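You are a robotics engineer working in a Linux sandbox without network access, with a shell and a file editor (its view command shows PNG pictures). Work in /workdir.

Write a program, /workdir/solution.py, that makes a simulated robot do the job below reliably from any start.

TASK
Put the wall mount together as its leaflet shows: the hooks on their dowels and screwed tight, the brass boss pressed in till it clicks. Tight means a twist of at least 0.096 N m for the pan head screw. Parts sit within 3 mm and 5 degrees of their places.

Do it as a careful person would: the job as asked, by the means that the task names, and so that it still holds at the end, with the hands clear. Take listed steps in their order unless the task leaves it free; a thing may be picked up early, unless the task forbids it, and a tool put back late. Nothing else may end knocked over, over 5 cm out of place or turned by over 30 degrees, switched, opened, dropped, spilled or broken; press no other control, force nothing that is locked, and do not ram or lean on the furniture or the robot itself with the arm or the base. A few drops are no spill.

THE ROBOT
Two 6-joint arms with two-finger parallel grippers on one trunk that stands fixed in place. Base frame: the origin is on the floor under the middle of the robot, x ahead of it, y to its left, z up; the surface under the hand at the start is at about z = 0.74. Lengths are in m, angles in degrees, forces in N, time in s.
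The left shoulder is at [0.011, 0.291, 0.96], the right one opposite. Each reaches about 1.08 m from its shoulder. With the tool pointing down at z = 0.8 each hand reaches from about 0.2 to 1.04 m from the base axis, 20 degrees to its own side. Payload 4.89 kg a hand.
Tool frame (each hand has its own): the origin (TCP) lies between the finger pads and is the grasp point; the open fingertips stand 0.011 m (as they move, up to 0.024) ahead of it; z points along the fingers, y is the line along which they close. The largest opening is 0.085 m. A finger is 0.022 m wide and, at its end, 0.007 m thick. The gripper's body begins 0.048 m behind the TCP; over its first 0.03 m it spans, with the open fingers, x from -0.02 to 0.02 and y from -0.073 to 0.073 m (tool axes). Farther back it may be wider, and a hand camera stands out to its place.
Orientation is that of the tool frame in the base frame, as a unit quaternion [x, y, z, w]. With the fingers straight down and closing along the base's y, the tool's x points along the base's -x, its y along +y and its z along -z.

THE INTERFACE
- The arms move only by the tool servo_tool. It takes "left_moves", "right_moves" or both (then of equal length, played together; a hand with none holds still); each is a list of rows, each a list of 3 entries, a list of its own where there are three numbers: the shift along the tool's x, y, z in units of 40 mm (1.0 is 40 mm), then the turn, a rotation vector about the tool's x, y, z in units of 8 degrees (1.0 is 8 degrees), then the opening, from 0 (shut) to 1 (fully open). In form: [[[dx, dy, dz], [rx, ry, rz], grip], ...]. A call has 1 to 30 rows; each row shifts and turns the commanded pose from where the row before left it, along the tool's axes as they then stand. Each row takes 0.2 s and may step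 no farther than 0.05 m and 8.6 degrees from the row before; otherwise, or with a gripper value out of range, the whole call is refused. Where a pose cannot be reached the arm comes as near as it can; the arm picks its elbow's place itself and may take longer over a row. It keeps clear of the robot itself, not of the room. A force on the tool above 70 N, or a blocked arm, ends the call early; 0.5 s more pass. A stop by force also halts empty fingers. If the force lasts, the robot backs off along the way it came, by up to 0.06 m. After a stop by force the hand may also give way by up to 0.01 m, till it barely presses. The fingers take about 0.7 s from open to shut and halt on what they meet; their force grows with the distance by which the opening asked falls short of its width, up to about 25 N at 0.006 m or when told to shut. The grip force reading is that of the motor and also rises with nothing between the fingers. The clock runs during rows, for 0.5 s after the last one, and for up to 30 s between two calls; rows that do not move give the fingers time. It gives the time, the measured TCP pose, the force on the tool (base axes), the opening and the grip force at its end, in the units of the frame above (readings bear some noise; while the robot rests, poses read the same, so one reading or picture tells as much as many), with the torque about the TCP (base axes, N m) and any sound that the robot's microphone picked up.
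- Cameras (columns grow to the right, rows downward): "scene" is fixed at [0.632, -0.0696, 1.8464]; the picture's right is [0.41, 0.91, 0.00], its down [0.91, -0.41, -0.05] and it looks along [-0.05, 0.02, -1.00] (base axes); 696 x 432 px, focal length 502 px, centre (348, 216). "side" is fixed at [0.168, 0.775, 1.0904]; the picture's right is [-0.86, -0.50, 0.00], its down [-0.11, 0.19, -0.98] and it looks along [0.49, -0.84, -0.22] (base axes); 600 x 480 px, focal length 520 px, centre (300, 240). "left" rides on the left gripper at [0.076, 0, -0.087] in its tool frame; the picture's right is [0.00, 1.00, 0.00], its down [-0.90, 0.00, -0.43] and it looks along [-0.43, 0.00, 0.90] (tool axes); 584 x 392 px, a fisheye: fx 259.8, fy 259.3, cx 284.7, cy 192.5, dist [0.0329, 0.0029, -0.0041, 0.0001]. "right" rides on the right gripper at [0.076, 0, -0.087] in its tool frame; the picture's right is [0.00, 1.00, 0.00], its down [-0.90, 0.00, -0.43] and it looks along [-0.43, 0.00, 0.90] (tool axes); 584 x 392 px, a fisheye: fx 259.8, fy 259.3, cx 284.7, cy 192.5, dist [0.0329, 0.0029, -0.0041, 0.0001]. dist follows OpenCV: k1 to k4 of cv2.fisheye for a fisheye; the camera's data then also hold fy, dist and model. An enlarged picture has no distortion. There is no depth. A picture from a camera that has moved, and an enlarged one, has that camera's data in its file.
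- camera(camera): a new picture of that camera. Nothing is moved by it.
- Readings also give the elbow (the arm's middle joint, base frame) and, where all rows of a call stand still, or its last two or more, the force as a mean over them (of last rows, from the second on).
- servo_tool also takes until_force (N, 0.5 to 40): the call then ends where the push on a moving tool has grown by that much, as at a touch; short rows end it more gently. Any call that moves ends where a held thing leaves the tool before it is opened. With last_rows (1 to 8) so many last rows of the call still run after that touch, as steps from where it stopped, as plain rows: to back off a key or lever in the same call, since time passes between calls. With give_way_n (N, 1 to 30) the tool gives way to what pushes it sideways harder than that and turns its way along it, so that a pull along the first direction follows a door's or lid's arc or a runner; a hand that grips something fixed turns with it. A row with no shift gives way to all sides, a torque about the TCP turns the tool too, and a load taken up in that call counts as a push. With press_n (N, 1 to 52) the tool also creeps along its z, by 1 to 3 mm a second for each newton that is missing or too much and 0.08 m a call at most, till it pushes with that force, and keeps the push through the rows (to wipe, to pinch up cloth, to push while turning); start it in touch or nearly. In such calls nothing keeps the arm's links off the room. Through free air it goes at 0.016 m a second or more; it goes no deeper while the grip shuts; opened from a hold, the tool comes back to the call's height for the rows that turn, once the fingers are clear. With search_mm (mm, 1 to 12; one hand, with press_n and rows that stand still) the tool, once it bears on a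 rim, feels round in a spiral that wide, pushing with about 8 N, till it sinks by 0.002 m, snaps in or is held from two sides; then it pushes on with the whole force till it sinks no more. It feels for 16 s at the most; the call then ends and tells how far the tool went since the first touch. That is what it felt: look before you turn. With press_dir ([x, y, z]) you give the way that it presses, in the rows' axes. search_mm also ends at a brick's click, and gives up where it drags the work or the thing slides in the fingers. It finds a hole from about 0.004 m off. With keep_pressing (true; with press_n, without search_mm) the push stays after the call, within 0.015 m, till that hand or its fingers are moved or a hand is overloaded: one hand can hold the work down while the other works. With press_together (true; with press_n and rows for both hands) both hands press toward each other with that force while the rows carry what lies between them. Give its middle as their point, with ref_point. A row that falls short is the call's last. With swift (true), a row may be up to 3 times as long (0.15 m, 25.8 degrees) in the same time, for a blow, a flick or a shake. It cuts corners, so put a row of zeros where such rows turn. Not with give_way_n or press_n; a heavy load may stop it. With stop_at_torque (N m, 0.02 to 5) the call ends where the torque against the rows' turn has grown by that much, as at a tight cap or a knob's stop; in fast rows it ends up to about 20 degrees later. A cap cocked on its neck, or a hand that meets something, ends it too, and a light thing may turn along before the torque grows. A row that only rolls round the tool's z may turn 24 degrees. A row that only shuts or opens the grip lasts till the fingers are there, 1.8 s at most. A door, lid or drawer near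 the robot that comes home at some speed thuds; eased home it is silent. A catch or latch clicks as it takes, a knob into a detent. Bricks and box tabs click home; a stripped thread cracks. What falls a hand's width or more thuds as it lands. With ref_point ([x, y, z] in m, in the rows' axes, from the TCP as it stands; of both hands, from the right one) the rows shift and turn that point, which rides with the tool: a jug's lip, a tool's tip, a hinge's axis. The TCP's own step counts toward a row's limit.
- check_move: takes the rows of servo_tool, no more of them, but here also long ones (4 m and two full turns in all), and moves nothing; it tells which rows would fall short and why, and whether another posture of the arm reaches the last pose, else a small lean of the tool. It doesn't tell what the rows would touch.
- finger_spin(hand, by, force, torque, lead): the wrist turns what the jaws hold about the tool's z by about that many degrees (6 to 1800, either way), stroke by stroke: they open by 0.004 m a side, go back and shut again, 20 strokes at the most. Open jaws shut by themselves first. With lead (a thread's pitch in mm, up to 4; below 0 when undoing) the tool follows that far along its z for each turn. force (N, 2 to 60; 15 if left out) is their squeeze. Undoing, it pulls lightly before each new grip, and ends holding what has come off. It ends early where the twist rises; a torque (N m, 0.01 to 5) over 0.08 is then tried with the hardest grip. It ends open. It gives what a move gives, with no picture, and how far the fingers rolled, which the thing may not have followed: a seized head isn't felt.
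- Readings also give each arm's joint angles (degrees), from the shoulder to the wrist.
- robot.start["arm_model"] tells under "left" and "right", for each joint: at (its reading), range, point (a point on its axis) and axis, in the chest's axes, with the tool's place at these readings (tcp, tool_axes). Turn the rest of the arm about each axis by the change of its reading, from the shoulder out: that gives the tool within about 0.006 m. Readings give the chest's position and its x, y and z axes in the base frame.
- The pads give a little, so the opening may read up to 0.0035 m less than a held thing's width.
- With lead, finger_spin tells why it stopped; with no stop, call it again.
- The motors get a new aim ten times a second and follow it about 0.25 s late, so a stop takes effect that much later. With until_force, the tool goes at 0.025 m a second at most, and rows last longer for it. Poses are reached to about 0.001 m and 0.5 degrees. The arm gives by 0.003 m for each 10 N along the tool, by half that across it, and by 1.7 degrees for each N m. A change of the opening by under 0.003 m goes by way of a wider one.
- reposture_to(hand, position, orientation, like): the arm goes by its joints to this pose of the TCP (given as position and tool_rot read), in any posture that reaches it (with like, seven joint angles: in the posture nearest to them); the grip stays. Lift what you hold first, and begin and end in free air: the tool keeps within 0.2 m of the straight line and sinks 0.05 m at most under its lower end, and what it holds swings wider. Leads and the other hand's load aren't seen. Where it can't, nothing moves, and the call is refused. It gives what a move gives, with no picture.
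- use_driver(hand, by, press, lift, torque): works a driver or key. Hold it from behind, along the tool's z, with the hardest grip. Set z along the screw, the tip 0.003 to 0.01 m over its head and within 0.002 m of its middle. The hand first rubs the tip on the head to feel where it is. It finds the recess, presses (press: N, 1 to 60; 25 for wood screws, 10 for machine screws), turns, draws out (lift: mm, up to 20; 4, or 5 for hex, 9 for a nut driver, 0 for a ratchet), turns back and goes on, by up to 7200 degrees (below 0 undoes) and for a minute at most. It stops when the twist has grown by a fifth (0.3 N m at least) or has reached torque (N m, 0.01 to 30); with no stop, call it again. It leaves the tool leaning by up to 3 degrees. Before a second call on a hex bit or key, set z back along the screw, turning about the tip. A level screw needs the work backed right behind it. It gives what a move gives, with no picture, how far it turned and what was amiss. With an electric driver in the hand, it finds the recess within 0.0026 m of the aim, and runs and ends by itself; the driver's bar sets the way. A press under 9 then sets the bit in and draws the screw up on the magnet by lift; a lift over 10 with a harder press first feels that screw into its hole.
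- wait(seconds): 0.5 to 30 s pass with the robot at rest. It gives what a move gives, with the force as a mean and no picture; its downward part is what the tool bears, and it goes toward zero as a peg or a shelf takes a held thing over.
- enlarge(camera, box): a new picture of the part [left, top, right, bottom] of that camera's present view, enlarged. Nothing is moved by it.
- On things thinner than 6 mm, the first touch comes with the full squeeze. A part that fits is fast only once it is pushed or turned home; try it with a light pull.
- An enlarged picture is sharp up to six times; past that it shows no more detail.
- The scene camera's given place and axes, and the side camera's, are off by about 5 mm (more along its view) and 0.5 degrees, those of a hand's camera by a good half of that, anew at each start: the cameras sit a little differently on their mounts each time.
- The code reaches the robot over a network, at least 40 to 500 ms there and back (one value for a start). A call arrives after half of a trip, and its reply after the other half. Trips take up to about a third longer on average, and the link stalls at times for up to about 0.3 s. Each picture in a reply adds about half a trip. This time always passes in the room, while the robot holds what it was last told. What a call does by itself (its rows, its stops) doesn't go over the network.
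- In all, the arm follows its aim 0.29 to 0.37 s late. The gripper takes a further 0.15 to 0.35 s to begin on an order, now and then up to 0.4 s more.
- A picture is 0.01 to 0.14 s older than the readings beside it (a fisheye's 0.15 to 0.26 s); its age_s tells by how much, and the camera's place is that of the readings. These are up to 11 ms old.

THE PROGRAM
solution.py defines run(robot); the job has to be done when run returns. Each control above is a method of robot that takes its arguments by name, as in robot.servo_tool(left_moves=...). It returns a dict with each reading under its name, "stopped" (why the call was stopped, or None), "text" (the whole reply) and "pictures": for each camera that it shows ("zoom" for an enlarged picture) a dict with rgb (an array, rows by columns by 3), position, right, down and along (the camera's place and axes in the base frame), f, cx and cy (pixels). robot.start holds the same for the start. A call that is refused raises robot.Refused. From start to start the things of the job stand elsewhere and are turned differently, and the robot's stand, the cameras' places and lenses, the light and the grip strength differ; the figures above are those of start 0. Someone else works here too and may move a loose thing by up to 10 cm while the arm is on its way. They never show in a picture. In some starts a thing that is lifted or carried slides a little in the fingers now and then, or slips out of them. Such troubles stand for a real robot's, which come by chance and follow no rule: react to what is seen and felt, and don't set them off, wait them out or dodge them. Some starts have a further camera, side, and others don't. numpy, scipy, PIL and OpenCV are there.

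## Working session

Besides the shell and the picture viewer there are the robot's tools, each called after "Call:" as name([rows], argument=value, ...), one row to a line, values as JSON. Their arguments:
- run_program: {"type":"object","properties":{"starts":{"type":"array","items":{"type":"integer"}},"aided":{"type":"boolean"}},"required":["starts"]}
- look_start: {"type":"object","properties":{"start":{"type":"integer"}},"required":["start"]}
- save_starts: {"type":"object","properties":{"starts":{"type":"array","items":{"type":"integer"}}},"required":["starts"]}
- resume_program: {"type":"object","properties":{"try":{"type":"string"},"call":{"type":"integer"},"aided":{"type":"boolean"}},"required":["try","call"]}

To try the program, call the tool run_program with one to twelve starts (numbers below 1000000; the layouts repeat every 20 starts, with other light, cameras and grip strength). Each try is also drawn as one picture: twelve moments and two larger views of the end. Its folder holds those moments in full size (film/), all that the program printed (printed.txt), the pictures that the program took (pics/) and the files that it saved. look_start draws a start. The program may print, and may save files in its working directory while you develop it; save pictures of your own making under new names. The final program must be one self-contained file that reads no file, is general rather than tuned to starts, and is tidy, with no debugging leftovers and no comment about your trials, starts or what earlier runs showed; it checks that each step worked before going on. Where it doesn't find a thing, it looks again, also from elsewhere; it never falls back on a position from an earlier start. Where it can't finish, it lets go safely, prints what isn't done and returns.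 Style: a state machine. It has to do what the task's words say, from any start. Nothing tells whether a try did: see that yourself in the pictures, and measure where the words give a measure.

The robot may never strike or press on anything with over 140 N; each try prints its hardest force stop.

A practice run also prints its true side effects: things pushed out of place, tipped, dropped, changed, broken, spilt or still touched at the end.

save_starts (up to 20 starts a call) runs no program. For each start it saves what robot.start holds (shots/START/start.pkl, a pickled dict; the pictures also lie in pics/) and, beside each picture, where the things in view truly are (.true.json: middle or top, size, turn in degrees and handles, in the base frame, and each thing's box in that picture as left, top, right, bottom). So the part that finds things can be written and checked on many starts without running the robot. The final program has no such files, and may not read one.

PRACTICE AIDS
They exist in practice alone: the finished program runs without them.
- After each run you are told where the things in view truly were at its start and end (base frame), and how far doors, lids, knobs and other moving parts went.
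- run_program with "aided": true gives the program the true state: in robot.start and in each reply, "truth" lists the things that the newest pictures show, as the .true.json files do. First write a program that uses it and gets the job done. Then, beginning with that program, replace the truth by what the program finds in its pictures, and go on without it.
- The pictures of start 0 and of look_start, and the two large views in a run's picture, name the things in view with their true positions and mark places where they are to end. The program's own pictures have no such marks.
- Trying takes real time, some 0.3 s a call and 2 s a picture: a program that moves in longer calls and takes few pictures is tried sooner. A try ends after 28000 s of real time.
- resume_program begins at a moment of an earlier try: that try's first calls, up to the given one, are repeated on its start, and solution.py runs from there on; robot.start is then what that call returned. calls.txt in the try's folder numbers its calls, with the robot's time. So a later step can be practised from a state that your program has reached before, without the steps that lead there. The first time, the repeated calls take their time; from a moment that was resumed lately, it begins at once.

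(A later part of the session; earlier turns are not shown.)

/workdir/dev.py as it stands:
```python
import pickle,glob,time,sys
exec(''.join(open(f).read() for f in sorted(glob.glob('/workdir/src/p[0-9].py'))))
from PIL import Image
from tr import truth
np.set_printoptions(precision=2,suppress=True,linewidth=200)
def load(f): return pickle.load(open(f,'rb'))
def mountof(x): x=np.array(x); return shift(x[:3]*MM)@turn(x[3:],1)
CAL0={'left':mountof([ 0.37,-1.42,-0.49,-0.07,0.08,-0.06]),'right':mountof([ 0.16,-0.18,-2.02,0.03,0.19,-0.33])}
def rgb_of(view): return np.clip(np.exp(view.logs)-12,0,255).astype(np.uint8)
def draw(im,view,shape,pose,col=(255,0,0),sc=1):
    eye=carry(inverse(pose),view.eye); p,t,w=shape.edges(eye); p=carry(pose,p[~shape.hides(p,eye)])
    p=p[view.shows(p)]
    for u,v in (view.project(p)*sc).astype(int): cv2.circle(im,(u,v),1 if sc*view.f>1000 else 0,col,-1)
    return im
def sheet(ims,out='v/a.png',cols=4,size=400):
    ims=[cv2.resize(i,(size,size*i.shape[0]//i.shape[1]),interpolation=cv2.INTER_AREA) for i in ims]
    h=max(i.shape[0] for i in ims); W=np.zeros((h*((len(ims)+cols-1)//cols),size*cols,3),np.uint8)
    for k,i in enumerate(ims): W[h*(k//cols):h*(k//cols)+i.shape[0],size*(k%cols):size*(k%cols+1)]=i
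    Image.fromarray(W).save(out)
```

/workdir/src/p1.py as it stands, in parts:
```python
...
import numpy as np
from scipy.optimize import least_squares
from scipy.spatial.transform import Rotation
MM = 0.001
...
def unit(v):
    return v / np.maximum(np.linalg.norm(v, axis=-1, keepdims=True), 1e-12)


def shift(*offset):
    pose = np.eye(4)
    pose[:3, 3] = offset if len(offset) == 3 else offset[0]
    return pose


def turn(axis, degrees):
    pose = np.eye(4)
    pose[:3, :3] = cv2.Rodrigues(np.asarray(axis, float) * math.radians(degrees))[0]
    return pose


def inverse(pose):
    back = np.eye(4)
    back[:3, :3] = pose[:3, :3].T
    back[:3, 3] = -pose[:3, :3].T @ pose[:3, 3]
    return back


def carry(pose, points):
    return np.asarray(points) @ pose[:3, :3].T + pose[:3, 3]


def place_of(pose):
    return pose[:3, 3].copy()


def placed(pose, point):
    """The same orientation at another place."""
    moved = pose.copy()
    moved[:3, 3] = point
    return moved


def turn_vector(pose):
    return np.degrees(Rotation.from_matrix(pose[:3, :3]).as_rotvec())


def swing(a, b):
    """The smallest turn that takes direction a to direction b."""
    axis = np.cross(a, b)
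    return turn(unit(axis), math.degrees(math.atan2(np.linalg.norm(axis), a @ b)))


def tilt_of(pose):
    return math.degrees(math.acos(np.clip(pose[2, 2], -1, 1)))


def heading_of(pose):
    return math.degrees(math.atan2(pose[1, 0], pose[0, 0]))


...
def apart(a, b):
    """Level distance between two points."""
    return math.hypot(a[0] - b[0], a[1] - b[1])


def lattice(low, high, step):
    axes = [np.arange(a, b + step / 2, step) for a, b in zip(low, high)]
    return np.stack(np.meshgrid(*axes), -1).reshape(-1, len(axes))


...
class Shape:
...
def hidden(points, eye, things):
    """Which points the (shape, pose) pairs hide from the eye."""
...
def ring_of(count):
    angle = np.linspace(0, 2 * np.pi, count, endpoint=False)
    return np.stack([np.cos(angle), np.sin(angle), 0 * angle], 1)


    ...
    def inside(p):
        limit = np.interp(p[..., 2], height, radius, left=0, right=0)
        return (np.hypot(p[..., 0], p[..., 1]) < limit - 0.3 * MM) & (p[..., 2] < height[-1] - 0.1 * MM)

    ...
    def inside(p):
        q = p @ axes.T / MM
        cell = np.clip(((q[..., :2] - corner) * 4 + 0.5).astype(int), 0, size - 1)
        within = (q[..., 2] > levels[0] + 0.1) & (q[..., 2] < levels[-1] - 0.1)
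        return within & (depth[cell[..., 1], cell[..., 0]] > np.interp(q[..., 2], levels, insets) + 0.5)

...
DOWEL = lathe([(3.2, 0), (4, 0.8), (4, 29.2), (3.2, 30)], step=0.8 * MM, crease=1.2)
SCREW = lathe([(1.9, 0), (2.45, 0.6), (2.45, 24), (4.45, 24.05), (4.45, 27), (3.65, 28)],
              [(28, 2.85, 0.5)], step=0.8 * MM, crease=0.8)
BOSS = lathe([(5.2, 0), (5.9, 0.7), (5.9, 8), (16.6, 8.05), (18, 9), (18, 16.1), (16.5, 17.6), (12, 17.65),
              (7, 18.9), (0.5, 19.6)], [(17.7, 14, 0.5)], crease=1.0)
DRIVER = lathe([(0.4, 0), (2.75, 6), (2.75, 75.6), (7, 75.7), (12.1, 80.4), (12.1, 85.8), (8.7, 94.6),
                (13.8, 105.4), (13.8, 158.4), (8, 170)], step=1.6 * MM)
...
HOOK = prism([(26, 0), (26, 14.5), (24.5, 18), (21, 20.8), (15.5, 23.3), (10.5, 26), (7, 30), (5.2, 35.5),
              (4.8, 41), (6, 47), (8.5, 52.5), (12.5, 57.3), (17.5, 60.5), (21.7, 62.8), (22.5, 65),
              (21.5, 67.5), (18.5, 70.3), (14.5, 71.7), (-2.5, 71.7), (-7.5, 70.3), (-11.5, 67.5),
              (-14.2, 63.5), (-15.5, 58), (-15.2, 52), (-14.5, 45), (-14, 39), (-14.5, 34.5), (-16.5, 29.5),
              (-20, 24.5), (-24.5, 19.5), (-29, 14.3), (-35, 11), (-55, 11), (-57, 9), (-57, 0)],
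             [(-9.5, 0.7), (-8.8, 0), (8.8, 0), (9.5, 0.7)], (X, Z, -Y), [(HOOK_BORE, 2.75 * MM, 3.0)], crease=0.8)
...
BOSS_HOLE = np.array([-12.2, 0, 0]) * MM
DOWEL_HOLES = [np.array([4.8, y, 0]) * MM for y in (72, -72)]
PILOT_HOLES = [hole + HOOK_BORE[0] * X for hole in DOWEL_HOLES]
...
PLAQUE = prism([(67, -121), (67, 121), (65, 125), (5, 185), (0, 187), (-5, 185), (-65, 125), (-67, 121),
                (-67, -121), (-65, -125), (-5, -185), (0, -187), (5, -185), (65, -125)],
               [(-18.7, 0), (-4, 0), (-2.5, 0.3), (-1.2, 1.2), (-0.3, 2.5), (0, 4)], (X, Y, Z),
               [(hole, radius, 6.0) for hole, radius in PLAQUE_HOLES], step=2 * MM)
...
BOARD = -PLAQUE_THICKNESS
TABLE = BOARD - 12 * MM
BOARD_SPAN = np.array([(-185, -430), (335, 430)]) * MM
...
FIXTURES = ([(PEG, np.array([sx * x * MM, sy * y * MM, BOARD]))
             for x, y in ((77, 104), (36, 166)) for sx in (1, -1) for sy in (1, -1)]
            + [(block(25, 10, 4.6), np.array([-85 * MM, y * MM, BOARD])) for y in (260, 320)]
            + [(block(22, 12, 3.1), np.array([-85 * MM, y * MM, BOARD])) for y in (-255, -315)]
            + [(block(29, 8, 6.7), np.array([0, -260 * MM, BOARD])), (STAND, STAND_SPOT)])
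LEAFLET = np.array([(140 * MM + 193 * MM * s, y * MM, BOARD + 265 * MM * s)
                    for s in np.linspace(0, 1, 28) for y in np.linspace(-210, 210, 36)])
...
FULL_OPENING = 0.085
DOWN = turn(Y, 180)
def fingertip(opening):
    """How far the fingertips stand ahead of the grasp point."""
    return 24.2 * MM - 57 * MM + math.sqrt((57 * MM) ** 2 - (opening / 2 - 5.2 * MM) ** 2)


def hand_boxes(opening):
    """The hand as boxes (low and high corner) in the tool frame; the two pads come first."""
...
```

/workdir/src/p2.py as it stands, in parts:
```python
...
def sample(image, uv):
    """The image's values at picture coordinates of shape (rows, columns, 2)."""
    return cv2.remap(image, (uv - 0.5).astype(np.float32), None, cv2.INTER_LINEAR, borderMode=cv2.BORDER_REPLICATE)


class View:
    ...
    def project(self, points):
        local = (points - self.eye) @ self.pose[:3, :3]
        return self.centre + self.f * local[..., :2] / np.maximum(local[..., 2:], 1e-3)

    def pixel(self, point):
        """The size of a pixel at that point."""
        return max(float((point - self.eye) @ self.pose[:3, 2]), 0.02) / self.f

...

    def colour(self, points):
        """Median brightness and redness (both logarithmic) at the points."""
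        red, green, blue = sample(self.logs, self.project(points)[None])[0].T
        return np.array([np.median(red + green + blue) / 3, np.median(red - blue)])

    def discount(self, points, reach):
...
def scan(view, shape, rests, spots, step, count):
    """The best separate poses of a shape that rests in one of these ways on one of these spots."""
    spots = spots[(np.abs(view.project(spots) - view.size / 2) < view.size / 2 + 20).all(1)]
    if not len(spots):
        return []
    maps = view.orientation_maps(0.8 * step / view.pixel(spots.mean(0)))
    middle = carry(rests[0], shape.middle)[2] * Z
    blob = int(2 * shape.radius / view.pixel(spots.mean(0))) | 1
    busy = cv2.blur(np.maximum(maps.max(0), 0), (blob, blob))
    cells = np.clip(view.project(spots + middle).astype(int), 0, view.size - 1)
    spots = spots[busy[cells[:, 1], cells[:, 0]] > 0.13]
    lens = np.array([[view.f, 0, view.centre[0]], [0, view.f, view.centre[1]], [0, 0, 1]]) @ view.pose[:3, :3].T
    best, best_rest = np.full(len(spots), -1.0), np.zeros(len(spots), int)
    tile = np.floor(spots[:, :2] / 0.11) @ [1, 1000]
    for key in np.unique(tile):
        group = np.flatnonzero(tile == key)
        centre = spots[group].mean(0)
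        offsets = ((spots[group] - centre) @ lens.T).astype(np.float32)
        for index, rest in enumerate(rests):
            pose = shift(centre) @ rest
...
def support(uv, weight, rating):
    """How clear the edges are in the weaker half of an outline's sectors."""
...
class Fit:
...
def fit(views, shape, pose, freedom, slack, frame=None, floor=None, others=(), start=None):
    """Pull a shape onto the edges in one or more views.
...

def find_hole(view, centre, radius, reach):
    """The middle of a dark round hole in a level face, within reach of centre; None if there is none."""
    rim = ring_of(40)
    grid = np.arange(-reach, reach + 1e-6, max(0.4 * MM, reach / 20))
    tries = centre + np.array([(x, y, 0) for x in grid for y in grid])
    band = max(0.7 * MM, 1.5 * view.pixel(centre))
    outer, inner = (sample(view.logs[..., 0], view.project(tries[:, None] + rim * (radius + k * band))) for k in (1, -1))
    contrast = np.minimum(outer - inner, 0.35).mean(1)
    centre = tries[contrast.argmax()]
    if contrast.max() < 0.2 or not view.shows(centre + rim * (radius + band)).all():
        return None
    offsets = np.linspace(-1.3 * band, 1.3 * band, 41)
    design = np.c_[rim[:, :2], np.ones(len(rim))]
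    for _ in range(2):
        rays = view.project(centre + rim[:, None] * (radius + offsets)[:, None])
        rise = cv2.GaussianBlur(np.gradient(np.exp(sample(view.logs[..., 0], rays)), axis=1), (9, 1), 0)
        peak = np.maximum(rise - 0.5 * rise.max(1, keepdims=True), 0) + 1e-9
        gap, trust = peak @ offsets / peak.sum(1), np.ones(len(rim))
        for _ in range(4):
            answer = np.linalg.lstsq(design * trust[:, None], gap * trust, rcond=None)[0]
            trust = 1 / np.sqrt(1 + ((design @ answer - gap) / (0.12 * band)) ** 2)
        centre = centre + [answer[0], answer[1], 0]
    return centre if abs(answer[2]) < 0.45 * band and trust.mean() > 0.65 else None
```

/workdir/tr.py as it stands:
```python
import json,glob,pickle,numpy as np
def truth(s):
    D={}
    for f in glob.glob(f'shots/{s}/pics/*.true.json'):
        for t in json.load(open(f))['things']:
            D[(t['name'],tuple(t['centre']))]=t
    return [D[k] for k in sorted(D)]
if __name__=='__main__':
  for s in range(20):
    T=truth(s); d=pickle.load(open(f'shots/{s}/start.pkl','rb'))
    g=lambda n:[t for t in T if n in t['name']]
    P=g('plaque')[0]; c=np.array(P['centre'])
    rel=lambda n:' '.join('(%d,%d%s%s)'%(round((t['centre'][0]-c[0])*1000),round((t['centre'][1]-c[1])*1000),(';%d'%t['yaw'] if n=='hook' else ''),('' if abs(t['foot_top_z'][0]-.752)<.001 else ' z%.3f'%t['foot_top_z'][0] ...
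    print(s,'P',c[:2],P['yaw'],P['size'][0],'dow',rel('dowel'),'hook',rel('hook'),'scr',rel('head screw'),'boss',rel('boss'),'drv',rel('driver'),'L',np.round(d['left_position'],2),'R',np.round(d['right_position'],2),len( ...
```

```bash
cd /workdir; python3 - <<'E'
s=open('src/p2.py').read()
s=s.replace('''    middle = carry(rests[0], shape.middle)[2] * Z
    blob = int(2 * shape.radius / view.pixel(spots.mean(0))) | 1
    busy = cv2.blur(np.maximum(maps.max(0), 0), (blob, blob))
    cells = np.clip(view.project(spots + middle).astype(int), 0, view.size - 1)
    spots = spots[busy[cells[:, 1], cells[:, 0]] > 0.13]
''','''    if len(spots) > 1000:
        blob = int(2 * shape.radius / view.pixel(spots.mean(0))) | 1
        busy = cv2.blur(np.maximum(maps.max(0), 0), (blob, blob))
        cells = np.clip(view.project(spots + carry(rests[0], shape.middle)).astype(int), 0, view.size - 1)
        spots = spots[busy[cells[:, 1], cells[:, 0]] > 0.1]
''')
s=s.replace('''    def colour(self, points):
        """Median brightness and redness (both logarithmic) at the points."""
        red, green, blue = sample(self.logs, self.project(points)[None])[0].T
        return np.array([np.median(red + green + blue) / 3, np.median(red - blue)])
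''','''    def redness(self, points):
        """The median logarithm of red over blue at the points."""
        red, _, blue = sample(self.logs, self.project(points)[None])[0].T
        return float(np.median(red - blue))
''')
s=s.replace('''def find_hole(''','''def locate(view, shape, pose, reach, headings=(0,), **options):
    """The best fit of a shape that may have slid up to reach, and turned by one of the headings, on its support."""
    step = max(reach / 12, 1.5 * view.pixel(place_of(pose)))
    spots = place_of(pose) + lattice((-reach, -reach, 0), (reach, reach, 0), step)
    rests = [turn(Z, heading) @ placed(pose, (0, 0, 0)) for heading in headings]
    freedom = [step / MM, step / MM, 0, 0, 0, 3 * (len(headings) > 1)]
    fits = [fit([view], shape, guess, freedom, 1.5 * step, **options) for guess in scan(view, shape, rests, spots, step, 3)]
    return max(fits, key=lambda found: found.score, default=Fit(pose, 0.0, 0.0))


def find_hole(''')
open('src/p2.py','w').write(s)
E
cat > src/p3.py <<'E'


# ---------------------------------------------------------------- the parts and the workplace

def resting(shape, *turns):
    """The shape turned so, with its middle over the origin and its lowest point on the level z = 0."""
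    pose = np.linalg.multi_dot([np.eye(4), *turns])
    x, y, _ = carry(pose, shape.middle)
    return shift(-x, -y, -carry(pose, shape.points)[:, 2].min()) @ pose


def all_round(poses, count):
    return [turn(Z, 360 * k / count) @ pose for pose in poses for k in range(count)]


@dataclass(frozen=True, eq=False)
class Kind:
    name: str
    shape: Shape
    count: int
    hold: np.ndarray    # the point between the pads
    width: float        # across the pads
    bite: float         # how far the fingertips reach past that point
    standing: list      # its poses on a level support
    fallen: list
    redness: tuple      # its colour against the board's
    grain: float        # the step of the search for it
    round: bool = True


DOWELS = Kind("dowel", DOWEL, 2, 26 * MM * Z, 8 * MM, 7.5 * MM, [np.eye(4)],
              all_round([resting(DOWEL, turn(Y, 90))], 24)[:12], (-0.25, 0.25), 2 * MM)
HOOKS = Kind("hook", HOOK, 2, np.array([-2, 0, 59]) * MM, 19 * MM, 15 * MM, all_round([resting(HOOK, np.eye(4))], 36),
             all_round([resting(HOOK, turn(X, 90)), resting(HOOK, turn(X, -90))], 36), (-0.25, 0.3), 5 * MM, round=False)
SCREWS = Kind("screw", SCREW, 2, 25.5 * MM * Z, 8.9 * MM, 5 * MM, [np.eye(4)],
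              all_round([resting(SCREW, turn(Y, 85.2))], 24), (-0.9, 0.05), 2 * MM)
BOSSES = Kind("boss", BOSS, 1, 13.5 * MM * Z, 36 * MM, 3.5 * MM, [np.eye(4)],
              all_round([resting(BOSS, turn(Y, 35))], 12) + [resting(BOSS, turn(Y, 180))], (0.2, 2.0), 3 * MM)
DRIVERS = Kind("screwdriver", DRIVER, 1, 143 * MM * Z, 27.6 * MM, 23 * MM, [np.eye(4)],
               all_round([resting(DRIVER, turn(Y, 90))], 48), (0.2, 2.5), 6 * MM)
KINDS = (DRIVERS, HOOKS, BOSSES, DOWELS, SCREWS)


@dataclass(eq=False)
class Part:
    kind: Kind
    pose: np.ndarray
    loose: bool = True

    @property
    def middle(self):
        return carry(self.pose, self.kind.shape.middle)


class Workplace:
    """What is known to stand where. A part in a hand is not in it."""

    def __init__(self, plaque):
        self.board = self.plaque = plaque
        self.parts = []

    def things(self, but=None):
        return ([(PLAQUE, self.plaque)] + [(shape, self.board @ shift(spot)) for shape, spot in FIXTURES]
                + [(part.kind.shape, part.pose) for part in self.parts if part is not but])

    def cloud(self, but=None):
        return np.vstack([carry(self.board, LEAFLET)] + [carry(pose, shape.cloud) for shape, pose in self.things(but)])

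    def floor(self, points):
        """The height of the table, the board or the plaque under each point."""
        local = carry(inverse(self.board), points)[..., :2]
        on_board = ((local > BOARD_SPAN[0]) & (local < BOARD_SPAN[1])).all(-1)
        on_plaque = PLAQUE.inside(carry(inverse(self.plaque), points) * [1, 1, 0] - 8 * MM * Z)
        return self.board[2, 3] + np.where(on_plaque, 0, np.where(on_board, BOARD, TABLE))

    def spots(self, centre, reach, step):
        """Places around the centre where a loose thing could rest."""
        spots = centre + lattice((-reach, -reach, 0), (reach, reach, 0), step)
        spots[:, 2] = self.floor(spots)
        return spots


# ---------------------------------------------------------------- the arms

UPPER_ARM, FOREARM, WRIST_SIDE, WRIST_LINK, WRIST_TO_TOOL = 0.425, 0.392, 0.134, 0.1, 0.242
LINK_RADIUS = 0.07
CAMERA = shift(0.076, 0, -0.087) @ turn(Y, -25.45) @ turn(Z, 90)


def pointing(heading, lean=0):
    """The tool down, its camera looking along the heading, its fingers leaning that way."""
    return turn(Z, heading) @ turn(Y, -lean) @ DOWN


def viewpoint(point, heading, slope, distance):
    """The tool pose whose camera sees the point along the heading, slope degrees from straight down."""
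    tool = pointing(heading, 0.55 * slope)
    return placed(tool, point - distance * pointing(heading, slope)[:3, 2] - carry(tool, place_of(CAMERA)))


def raised(pose, height):
    return shift(height * Z) @ pose


def box_gaps(points, boxes):
    """The distance from the nearest point to each box."""
    outside = np.maximum(np.maximum(boxes[:, 0] - points[:, None], points[:, None] - boxes[:, 1]), 0)
    return np.sqrt((outside ** 2).sum(-1).min(0, initial=1.0))


def box_corners(boxes):
    return np.vstack([np.where(choice, boxes[:, 1], boxes[:, 0]) for choice in itertools.product((0, 1), repeat=3)])


class Arm:
    """One arm: its readings, the pose it was last sent to, what it holds, and what it can reach."""

    def __init__(self, name, start):
        self.name, self.side = name, 1 if name == "left" else -1
        self.base = np.add(start["chest position"], start["arm_model"][name]["point"][0])
        self.lens = start["pictures"][name]
        self.mount = np.eye(4)
        self.read(start)
        self.aim, self.opening = self.pose, FULL_OPENING
        self.part = self.held = None
        self.rest = placed(DOWN, self.base + (0.36, self.side * 0.06, 0.12))

    def read(self, reply):
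        self.pose = shift(reply[self.name + "_position"])
        self.pose[:3, :3] = Rotation.from_quat(reply[self.name + "_tool_rot"]).as_matrix()
        self.width, self.force = reply[self.name + "_grip_width"], np.array(reply[self.name + "_wrist_force"])

    def posture(self, tool):
        """Points along the links, the turn of the hand about the upright, and whether the arm gets there."""
        wrist = place_of(tool) - WRIST_TO_TOOL * tool[:3, 2]
        x, y, _ = wrist - self.base
        heading = math.atan2(y, x) + self.side * math.asin(WRIST_SIDE / max(math.hypot(x, y), WRIST_SIDE))
        left = np.array([-math.sin(heading), math.cos(heading), 0])
        link = unit(np.cross(tool[:3, 2], left))
        knee = wrist - WRIST_LINK * link + self.side * WRIST_SIDE * left
        span = np.linalg.norm(knee - self.base)
        out = (knee - self.base) / span
        along = min((span ** 2 + UPPER_ARM ** 2 - FOREARM ** 2) / (2 * span), UPPER_ARM)
        elbow = self.base + along * out + math.sqrt(UPPER_ARM ** 2 - along ** 2) * np.cross(out, left)
        roll = math.degrees(math.atan2(-link @ tool[:3, 1], -link @ tool[:3, 0]))
        spin = heading_of(swing(tool[:3, 2], -Z) @ tool @ DOWN)
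        spin += 360 * round((math.degrees(heading) + roll - spin) / 360)
        links = np.array([wrist, wrist - WRIST_LINK * link, *np.linspace(knee, elbow, 5)])
        reached = (0.2 < span < UPPER_ARM + FOREARM - 0.015 and out @ np.cross(left, Z) > 0.25
                   and abs(roll) < 168 and abs(tool[:3, 2] @ left) < 0.88)
        return links, spin, reached

    def reaches(self, tool):
        return self.posture(tool)[2]

    def body(self, tool):
        """The middles of balls that cover the hand and the links."""
        hand = carry(tool, [(0, 0, -0.035), (0, 0, -0.1), (0, 0, -0.17), (0.05, 0, -0.1)])
        return np.vstack([hand, self.posture(tool)[0]])

    def between(self, start, goal, step, twist):
        """Poses after start up to goal, in a straight line and turning the way that the wrist can."""
        a, b = (np.r_[place_of(pose), turn_vector(swing(-Z, pose[:3, 2]))[:2], self.posture(pose)[1]]
                for pose in (start, goal))
        count = math.ceil(max(np.linalg.norm((b - a)[:3]) / step, np.linalg.norm((b - a)[3:]) / twist, 1))
        return [shift(p[:3]) @ turn((p[3], p[4], 0), 1) @ turn(Z, p[5]) @ DOWN for p in np.linspace(a, b, count + 1)[1:]]


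class Room:
    """How much room a hand has among the things of the workplace."""

    def __init__(self, workplace, but=None):
        self.floor, self.cloud = workplace.floor, workplace.cloud(but)
        self.tall = self.cloud[self.cloud[:, 2] > workplace.board[2, 3] + 0.06]

    def gaps(self, arm, tool, opening, loaded=False):
        """The least distance to a thing, and the least height over the floor."""
        boxes = hand_boxes(opening)
        bodies = [(tool, boxes)]
        if loaded and arm.part:
            shape = arm.part.kind.shape
            bodies.append((tool @ arm.held, np.array([(shape.low, shape.high)])))
        gap = height = 0.03
        for pose, boxes in bodies:
            local = carry(inverse(pose), self.cloud)
            near = ((local > boxes[:, 0].min(0) - 0.03) & (local < boxes[:, 1].max(0) + 0.03)).all(1)
            corners = carry(pose, box_corners(boxes))
            gap = min(gap, box_gaps(local[near], boxes).min())
            height = min(height, (corners[:, 2] - self.floor(corners)).min())
        links = arm.posture(tool)[0][:4]
        return min(gap, np.linalg.norm(self.tall[:, None] - links, axis=2).min() - LINK_RADIUS), height

    def leeway(self, arm, tool, opening, rise):
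        """The least distance to a thing for a hand that goes straight up from this pose; below 0 if it can't."""
        poses = [raised(tool, height) for height in np.arange(0, rise + 0.02, 0.02).clip(max=rise)]
        if not (arm.reaches(poses[0]) and arm.reaches(poses[-1])):
            return -1.0
        least = 1.0
        for pose in poses:
            gap, height = self.gaps(arm, pose, opening)
            if height < 0.4 * MM or gap <= 0:
                return -1.0
            least = min(least, gap)
        return least

    def route(self, arm, goal, clearance=0.015):
        """Stretches of a way to the goal that keeps as low as the things allow; None if there is none."""
        line = [arm.aim] + arm.between(arm.aim, goal, 0.016, 4.0)
        opening = arm.width if arm.part else max(arm.width, arm.opening)
        lifts = np.zeros(len(line))
        for k, pose in enumerate(line):
            while min(self.gaps(arm, raised(pose, lifts[k]), opening, loaded=True)) < clearance:
                lifts[k] += 0.008
                if lifts[k] > 0.4:
                    return None
        lifts = maximum_filter1d(lifts, 3)
        for first, last in itertools.combinations(range(len(line)), 2):
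            chord = np.linspace(lifts[first], lifts[last], last - first + 1)
            lifts[first:last + 1] = np.maximum(lifts[first:last + 1], chord)
        across = [raised(pose, lift) for pose, lift in zip(line, lifts)]
        if not all(arm.reaches(pose) for pose in across[3:]):
            return None
        rows = [across[0]]
        for before, pose in zip(across, across[1:]):
            step = inverse(rows[-1]) @ pose
            if np.linalg.norm(place_of(step)) > 0.0495 or np.linalg.norm(turn_vector(step)) > 8.4:
                rows += arm.between(rows[-1], before, 0.0499, 8.5)
        rows += arm.between(rows[-1], across[-1], 0.0499, 8.5)
        up = arm.between(arm.aim, across[0], 0.025, 8) if lifts[0] else []
        down = [across[-1]] + arm.between(across[-1], goal, 0.02, 8) if lifts[-1] else []
        return up + rows[not up:] + down


def too_close(arm, poses, other, other_pose):
    """Whether one arm, going through these poses, would crowd the other."""
    balls = np.vstack([arm.body(pose) for pose in poses])
    return np.linalg.norm(balls[:, None] - other.body(other_pose), axis=2).min() < 2 * LINK_RADIUS + 0.04


# ---------------------------------------------------------------- grasps

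HOVER = 0.045
FINGER_PLAY = 11 * MM


@dataclass
class Seat:
    """Where a part goes: its pose at home, and how far it slides down to get there."""
    pose: np.ndarray
    depth: float
    least: float        # it may be let go once it is in this far
    lean: float = 50    # the most that the hand may lean there


@dataclass
class Grasp:
    arm: Arm
    held: np.ndarray    # the part's pose in the tool frame
    width: float
    cost: float
    spin: float = 0.0   # how the part is turned about its axis at the seat
    short: float = 0.0  # how far above home the fingers must let go


def holds(part, floor):
    """Tool poses that have the part between the pads, with the width across them and their lean."""
    kind, axes = part.kind, part.pose[:3, :3].T
    point = carry(part.pose, kind.hold)
    upright = tilt_of(part.pose) < 12
    if not kind.round:
        closings = [axes[1], -axes[1]] if abs(axes[1][2]) < 0.4 else []
    elif upright:
        closings = ring_of(24) @ axes
    else:
        closings = [sign * unit(np.cross(Z, axes[2])) for sign in (1, -1)]
    for closing, lean in itertools.product(closings, (0, 15, -15, 30, -30, 45, -45)):
        ahead = -axes[2] if upright else unit(closing[2] * closing - Z)
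        tool = np.eye(4)
        tool[:3, :3] = np.stack([np.cross(closing, ahead), closing, ahead], 1)
        tool = tool @ turn(Y, lean)
        sine, cosine = math.sin(math.radians(lean)), math.cos(math.radians(lean))
        bite = min(kind.bite, point[2] - floor - 0.8 * MM)
        side = -np.sign(lean) * max(min(11 * MM - 0.5 * bite / max(abs(sine), 1e-6), 8 * MM), 0)
        within = (bite - (11 * MM - abs(side)) * abs(sine)) / cosine
        yield placed(tool, point - carry(tool, (side, 0, fingertip(kind.width) - within))), kind.width, abs(lean)


def seat_tool(seat, grasp, above=0.0):
    return raised(seat.pose, above) @ turn(Z, grasp.spin) @ inverse(grasp.held)


def awkwardness(arm, tool):
    """Grows as the hand turns from straight ahead and the arm stretches."""
    links, spin, _ = arm.posture(tool)
    return 0.04 * abs(spin) + 12 * apart(links[0], arm.base)


def complete(grasp, part, seat, room):
    """Settle how the grasp meets the seat; False if it can't."""
    arm, lean = grasp.arm, tilt_of(grasp.held @ DOWN)
    if lean > seat.lean:
        return False
    options = []
    for grasp.spin in np.arange(0, 360, 15) if part.kind.round else [0.0]:
        if arm.reaches(seat_tool(seat, grasp, seat.depth + 0.03)):
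            options.append((awkwardness(arm, seat_tool(seat, grasp)), grasp.spin))
    for wanted in (3 * MM, 1 * MM):
        for grasp.short in np.arange(0, seat.depth - seat.least + 1e-6, 2 * MM):
            for cost, grasp.spin in sorted(options):
                tool = seat_tool(seat, grasp, grasp.short)
                if room.leeway(arm, tool, grasp.width + FINGER_PLAY, seat.depth - grasp.short + 0.03) >= 0 \
                        and room.gaps(arm, raised(tool, 2 * MM), grasp.width + FINGER_PLAY)[0] > wanted:
                    grasp.cost += cost + lean + 2 * grasp.short / MM
                    return True
    return False


def plan_grasp(workplace, arms, part, seat):
    """The best way to take the part to the seat in one grasp; None if there is none."""
    room, others = Room(workplace), workplace.things(but=part)
    grasps = []
    for tool, width, lean in holds(part, workplace.floor(part.middle)):
        eye = place_of(raised(tool, HOVER) @ CAMERA)
        for arm in arms:
            leeway = room.leeway(arm, tool, width + FINGER_PLAY, HOVER)
            if leeway > 1.5 * MM:
                cost = awkwardness(arm, tool) + lean + 8 * max(4.5 - leeway / MM, 0)
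                cost += 30 * hidden(carry(part.pose, part.kind.shape.cloud[::5]), eye, others).mean()
                grasps.append(Grasp(arm, inverse(tool) @ part.pose, width, cost))
    room, best = Room(workplace, but=part), None
    for grasp in sorted(grasps, key=lambda grasp: grasp.cost):
        if best and grasp.cost + 6 > best.cost:
            break
        if complete(grasp, part, seat, room) and (not best or grasp.cost < best.cost):
            best = grasp
    return best
E
sed -i 's/^from scipy.optimize import least_squares/from scipy.ndimage import maximum_filter1d\nfrom scipy.optimize import least_squares/' src/p1.py
cat > t7.py <<'E'
from dev import *
def world(s):
    T=truth(s); P=np.array([t for t in T if 'plaque' in t['name']][0]['centre']); P[2]=.7705
    W=Workplace(shift(P))
    for t in T:
        for n,K in (('dowel',DOWELS),('hook',HOOKS),('head screw',SCREWS),('boss',BOSSES),('driver',DRIVERS)):
            if n in t['name']:
                c=np.array([*t['centre'][:2],t['foot_top_z'][0]])
                W.parts.append(Part(K,shift(c)@(turn(Z,t['yaw']+90)@shift(.0155,0,0) if K is HOOKS else np.eye(4))))
    return W
if __name__=='__main__':
  for s in range(20):
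    d=load(f'shots/{s}/start.pkl'); arms=[Arm(n,d) for n in ('left','right')]; W=world(s); out=[]; t=time.time()
    for K,seats in ((DOWELS,[Seat(W.plaque@shift(h-.015*Z),.015,.007) for h in DOWEL_HOLES]),(HOOKS,[Seat(W.plaque@shift(h),.015,.008) for h in DOWEL_HOLES]),(SCREWS,[Seat(W.plaque@shift(h),.011,.006) for h in PILOT_HOLES]),(BOSSES,[Seat(W.plaque@shift(BOSS_HOLE-.008*Z),.008,.004)])):
        for seat in seats[::-1]:
            G=[(plan_grasp(W,arms,p,seat),p) for p in W.parts if p.kind is K and p.loose]
            G=[g for g in G if g[0]]
            if not G: out.append(K.name+' NONE'); p=[p for p in W.parts if p.kind is K and p.loose][0]
            else:
                g,p=min(G,key=lambda g:g[0].cost)
                out.append('%s %s c%d l%d s%d/%d sh%d'%(K.name[0],g.arm.name[0],g.cost,round(tilt_of(g.held@DOWN)),g.arm.posture(p.pose@inverse(g.held))[1],g.arm.posture(seat_tool(seat,g))[1],g.short*1e3))
            p.pose,p.loose=seat.pose,False
    print(s,'%.0fs'%(time.time()-t),' | '.join(out),flush=True)
E
timeout 500 python3 t7.py
```

```text
0 20s d r c16 l0 s0/0 sh0 | d l c18 l0 s0/0 sh0 | h l c17 l0 s-1/0 sh0 | h l c21 l0 s83/0 sh0 | s r c13 l0 s0/0 sh0 | s r c15 l0 s0/0 sh0 | b r c18 l0 s0/59 sh0
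1 21s d l c17 l0 s0/0 sh0 | d l c19 l0 s0/0 sh0 | h r c17 l0 s35/0 sh0 | h l c19 l0 s-25/0 sh0 | s r c15 l0 s0/0 sh0 | s r c17 l0 s0/0 sh0 | b r c17 l0 s0/59 sh0
2 22s d l c17 l0 s0/0 sh0 | d l c17 l0 s0/0 sh0 | h l c21 l0 s-59/0 sh0 | h l c22 l0 s98/0 sh0 | s r c15 l0 s0/0 sh0 | s r c17 l0 s0/0 sh0 | b r c20 l0 s0/59 sh0
3 20s d l c14 l0 s0/0 sh0 | d l c35 l0 s-165/0 sh0 | h l c17 l0 s2/0 sh0 | h l c19 l0 s149/0 sh0 | s r c15 l0 s0/0 sh0 | s r c17 l0 s-15/0 sh0 | b r c18 l0 s0/59 sh0
4 22s d l c12 l0 s0/0 sh0 | d l c11 l0 s0/0 sh0 | h l c13 l0 s-16/0 sh0 | h l c18 l0 s119/0 sh0 | s r c10 l0 s0/0 sh0 | s r c44 l15 s-60/0 sh0 | b r c14 l0 s0/59 sh0
5 20s d r c18 l0 s0/0 sh0 | d l c17 l0 s0/0 sh0 | h r c22 l0 s115/0 sh0 | h l c26 l0 s-7/-180 sh0 | s r c14 l0 s0/0 sh0 | s r c16 l0 s0/0 sh0 | b r c17 l0 s0/59 sh0
6 24s d r c18 l0 s0/0 sh0 | d l c17 l0 s0/0 sh0 | h r c20 l0 s80/0 sh0 | h l c21 l0 s74/0 sh0 | s r c15 l0 s0/0 sh0 | s r c16 l0 s0/0 sh0 | b r c18 l0 s0/59 sh0
7 21s d l c17 l0 s0/0 sh0 | d l c18 l0 s0/0 sh0 | h l c20 l0 s78/0 sh0 | h l c20 l0 s-25/0 sh0 | s r c14 l0 s0/0 sh0 | s r c15 l0 s0/0 sh0 | b r c21 l0 s29/59 sh0
8 23s d l c17 l0 s0/0 sh0 | d l c17 l0 s0/0 sh0 | h r c19 l0 s-76/0 sh0 | h l c23 l0 s89/0 sh0 | s r c15 l0 s0/0 sh0 | s r c18 l0 s0/0 sh0 | b r c19 l0 s0/59 sh0
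9 35s d r c17 l0 s0/0 sh0 | d l c17 l0 s0/0 sh0 | h l c54 l15 s-100/0 sh0 | h l c26 l0 s-160/0 sh0 | s r c16 l0 s0/0 sh0 | s r c17 l0 s0/0 sh0 | b r c19 l0 s0/59 sh0
10 29s d l c16 l0 s0/0 sh0 | d l c16 l0 s0/0 sh0 | h l c17 l0 s7/0 sh0 | h l c24 l0 s-155/0 sh0 | s r c16 l0 s0/0 sh0 | s r c20 l0 s0/0 sh0 | b r c19 l0 s0/59 sh0
11 26s d r c18 l0 s0/0 sh0 | d l c19 l0 s0/0 sh0 | h r c21 l0 s93/0 sh0 | h l c27 l0 s-11/-180 sh0 | s r c16 l0 s0/0 sh0 | s r c17 l0 s0/0 sh0 | b r c18 l0 s0/59 sh0
12 23s d l c17 l0 s0/0 sh0 | d l c17 l0 s-45/0 sh0 | h l c16 l0 s5/0 sh0 | h l c17 l0 s1/0 sh0 | s r c13 l0 s0/0 sh0 | s r c14 l0 s0/0 sh0 | b r c17 l0 s0/59 sh0
13 22s d l c18 l0 s0/0 sh0 | d l c17 l0 s0/0 sh0 | h r c20 l0 s-87/0 sh0 | h l c26 l0 s158/0 sh0 | s r c17 l0 s0/0 sh0 | s r c18 l0 s0/0 sh0 | b r c22 l0 s-30/59 sh0
14 33s d l c13 l0 s0/0 sh0 | d l c14 l0 s0/0 sh0 | h l c17 l0 s116/0 sh0 | h l c17 l0 s127/0 sh0 | s r c12 l0 s0/0 sh0 | s r c14 l0 s0/0 sh0 | b r c16 l0 s0/59 sh0
15 22s d r c17 l0 s0/0 sh0 | d l c18 l0 s0/0 sh0 | h l c20 l0 s66/0 sh0 | h l c21 l0 s71/0 sh0 | s r c16 l0 s0/0 sh0 | s r c17 l0 s0/0 sh0 | b r c20 l0 s0/59 sh0
16 28s d l c17 l0 s0/0 sh0 | d l c16 l0 s0/0 sh0 | h l c20 l0 s-34/0 sh0 | h l c21 l0 s-111/0 sh0 | s r c14 l0 s0/0 sh0 | s r c16 l0 s0/0 sh0 | b l c19 l0 s0/59 sh0
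17 28s d l c17 l0 s0/0 sh0 | d l c17 l0 s0/0 sh0 | h l c19 l0 s-29/0 sh0 | h l c21 l0 s-55/0 sh0 | s r c17 l0 s0/0 sh0 | s l c17 l0 s0/0 sh0 | b r c19 l0 s0/59 sh0
18 30s d l c17 l0 s0/0 sh0 | d l c17 l0 s0/0 sh0 | h l c25 l0 s-154/0 sh0 | h l c25 l0 s2/-180 sh0 | s r c16 l0 s0/0 sh0 | s r c18 l0 s0/0 sh0 | b l c19 l0 s0/59 sh0
19 22s d l c18 l0 s0/0 sh0 | d l c18 l0 s0/0 sh0 | h l c18 l0 s44/0 sh0 | h l c20 l0 s-134/0 sh0 | s r c15 l0 s0/0 sh0 | s r c48 l15 s-30/0 sh0 | b r c19 l0 s0/59 sh0
```

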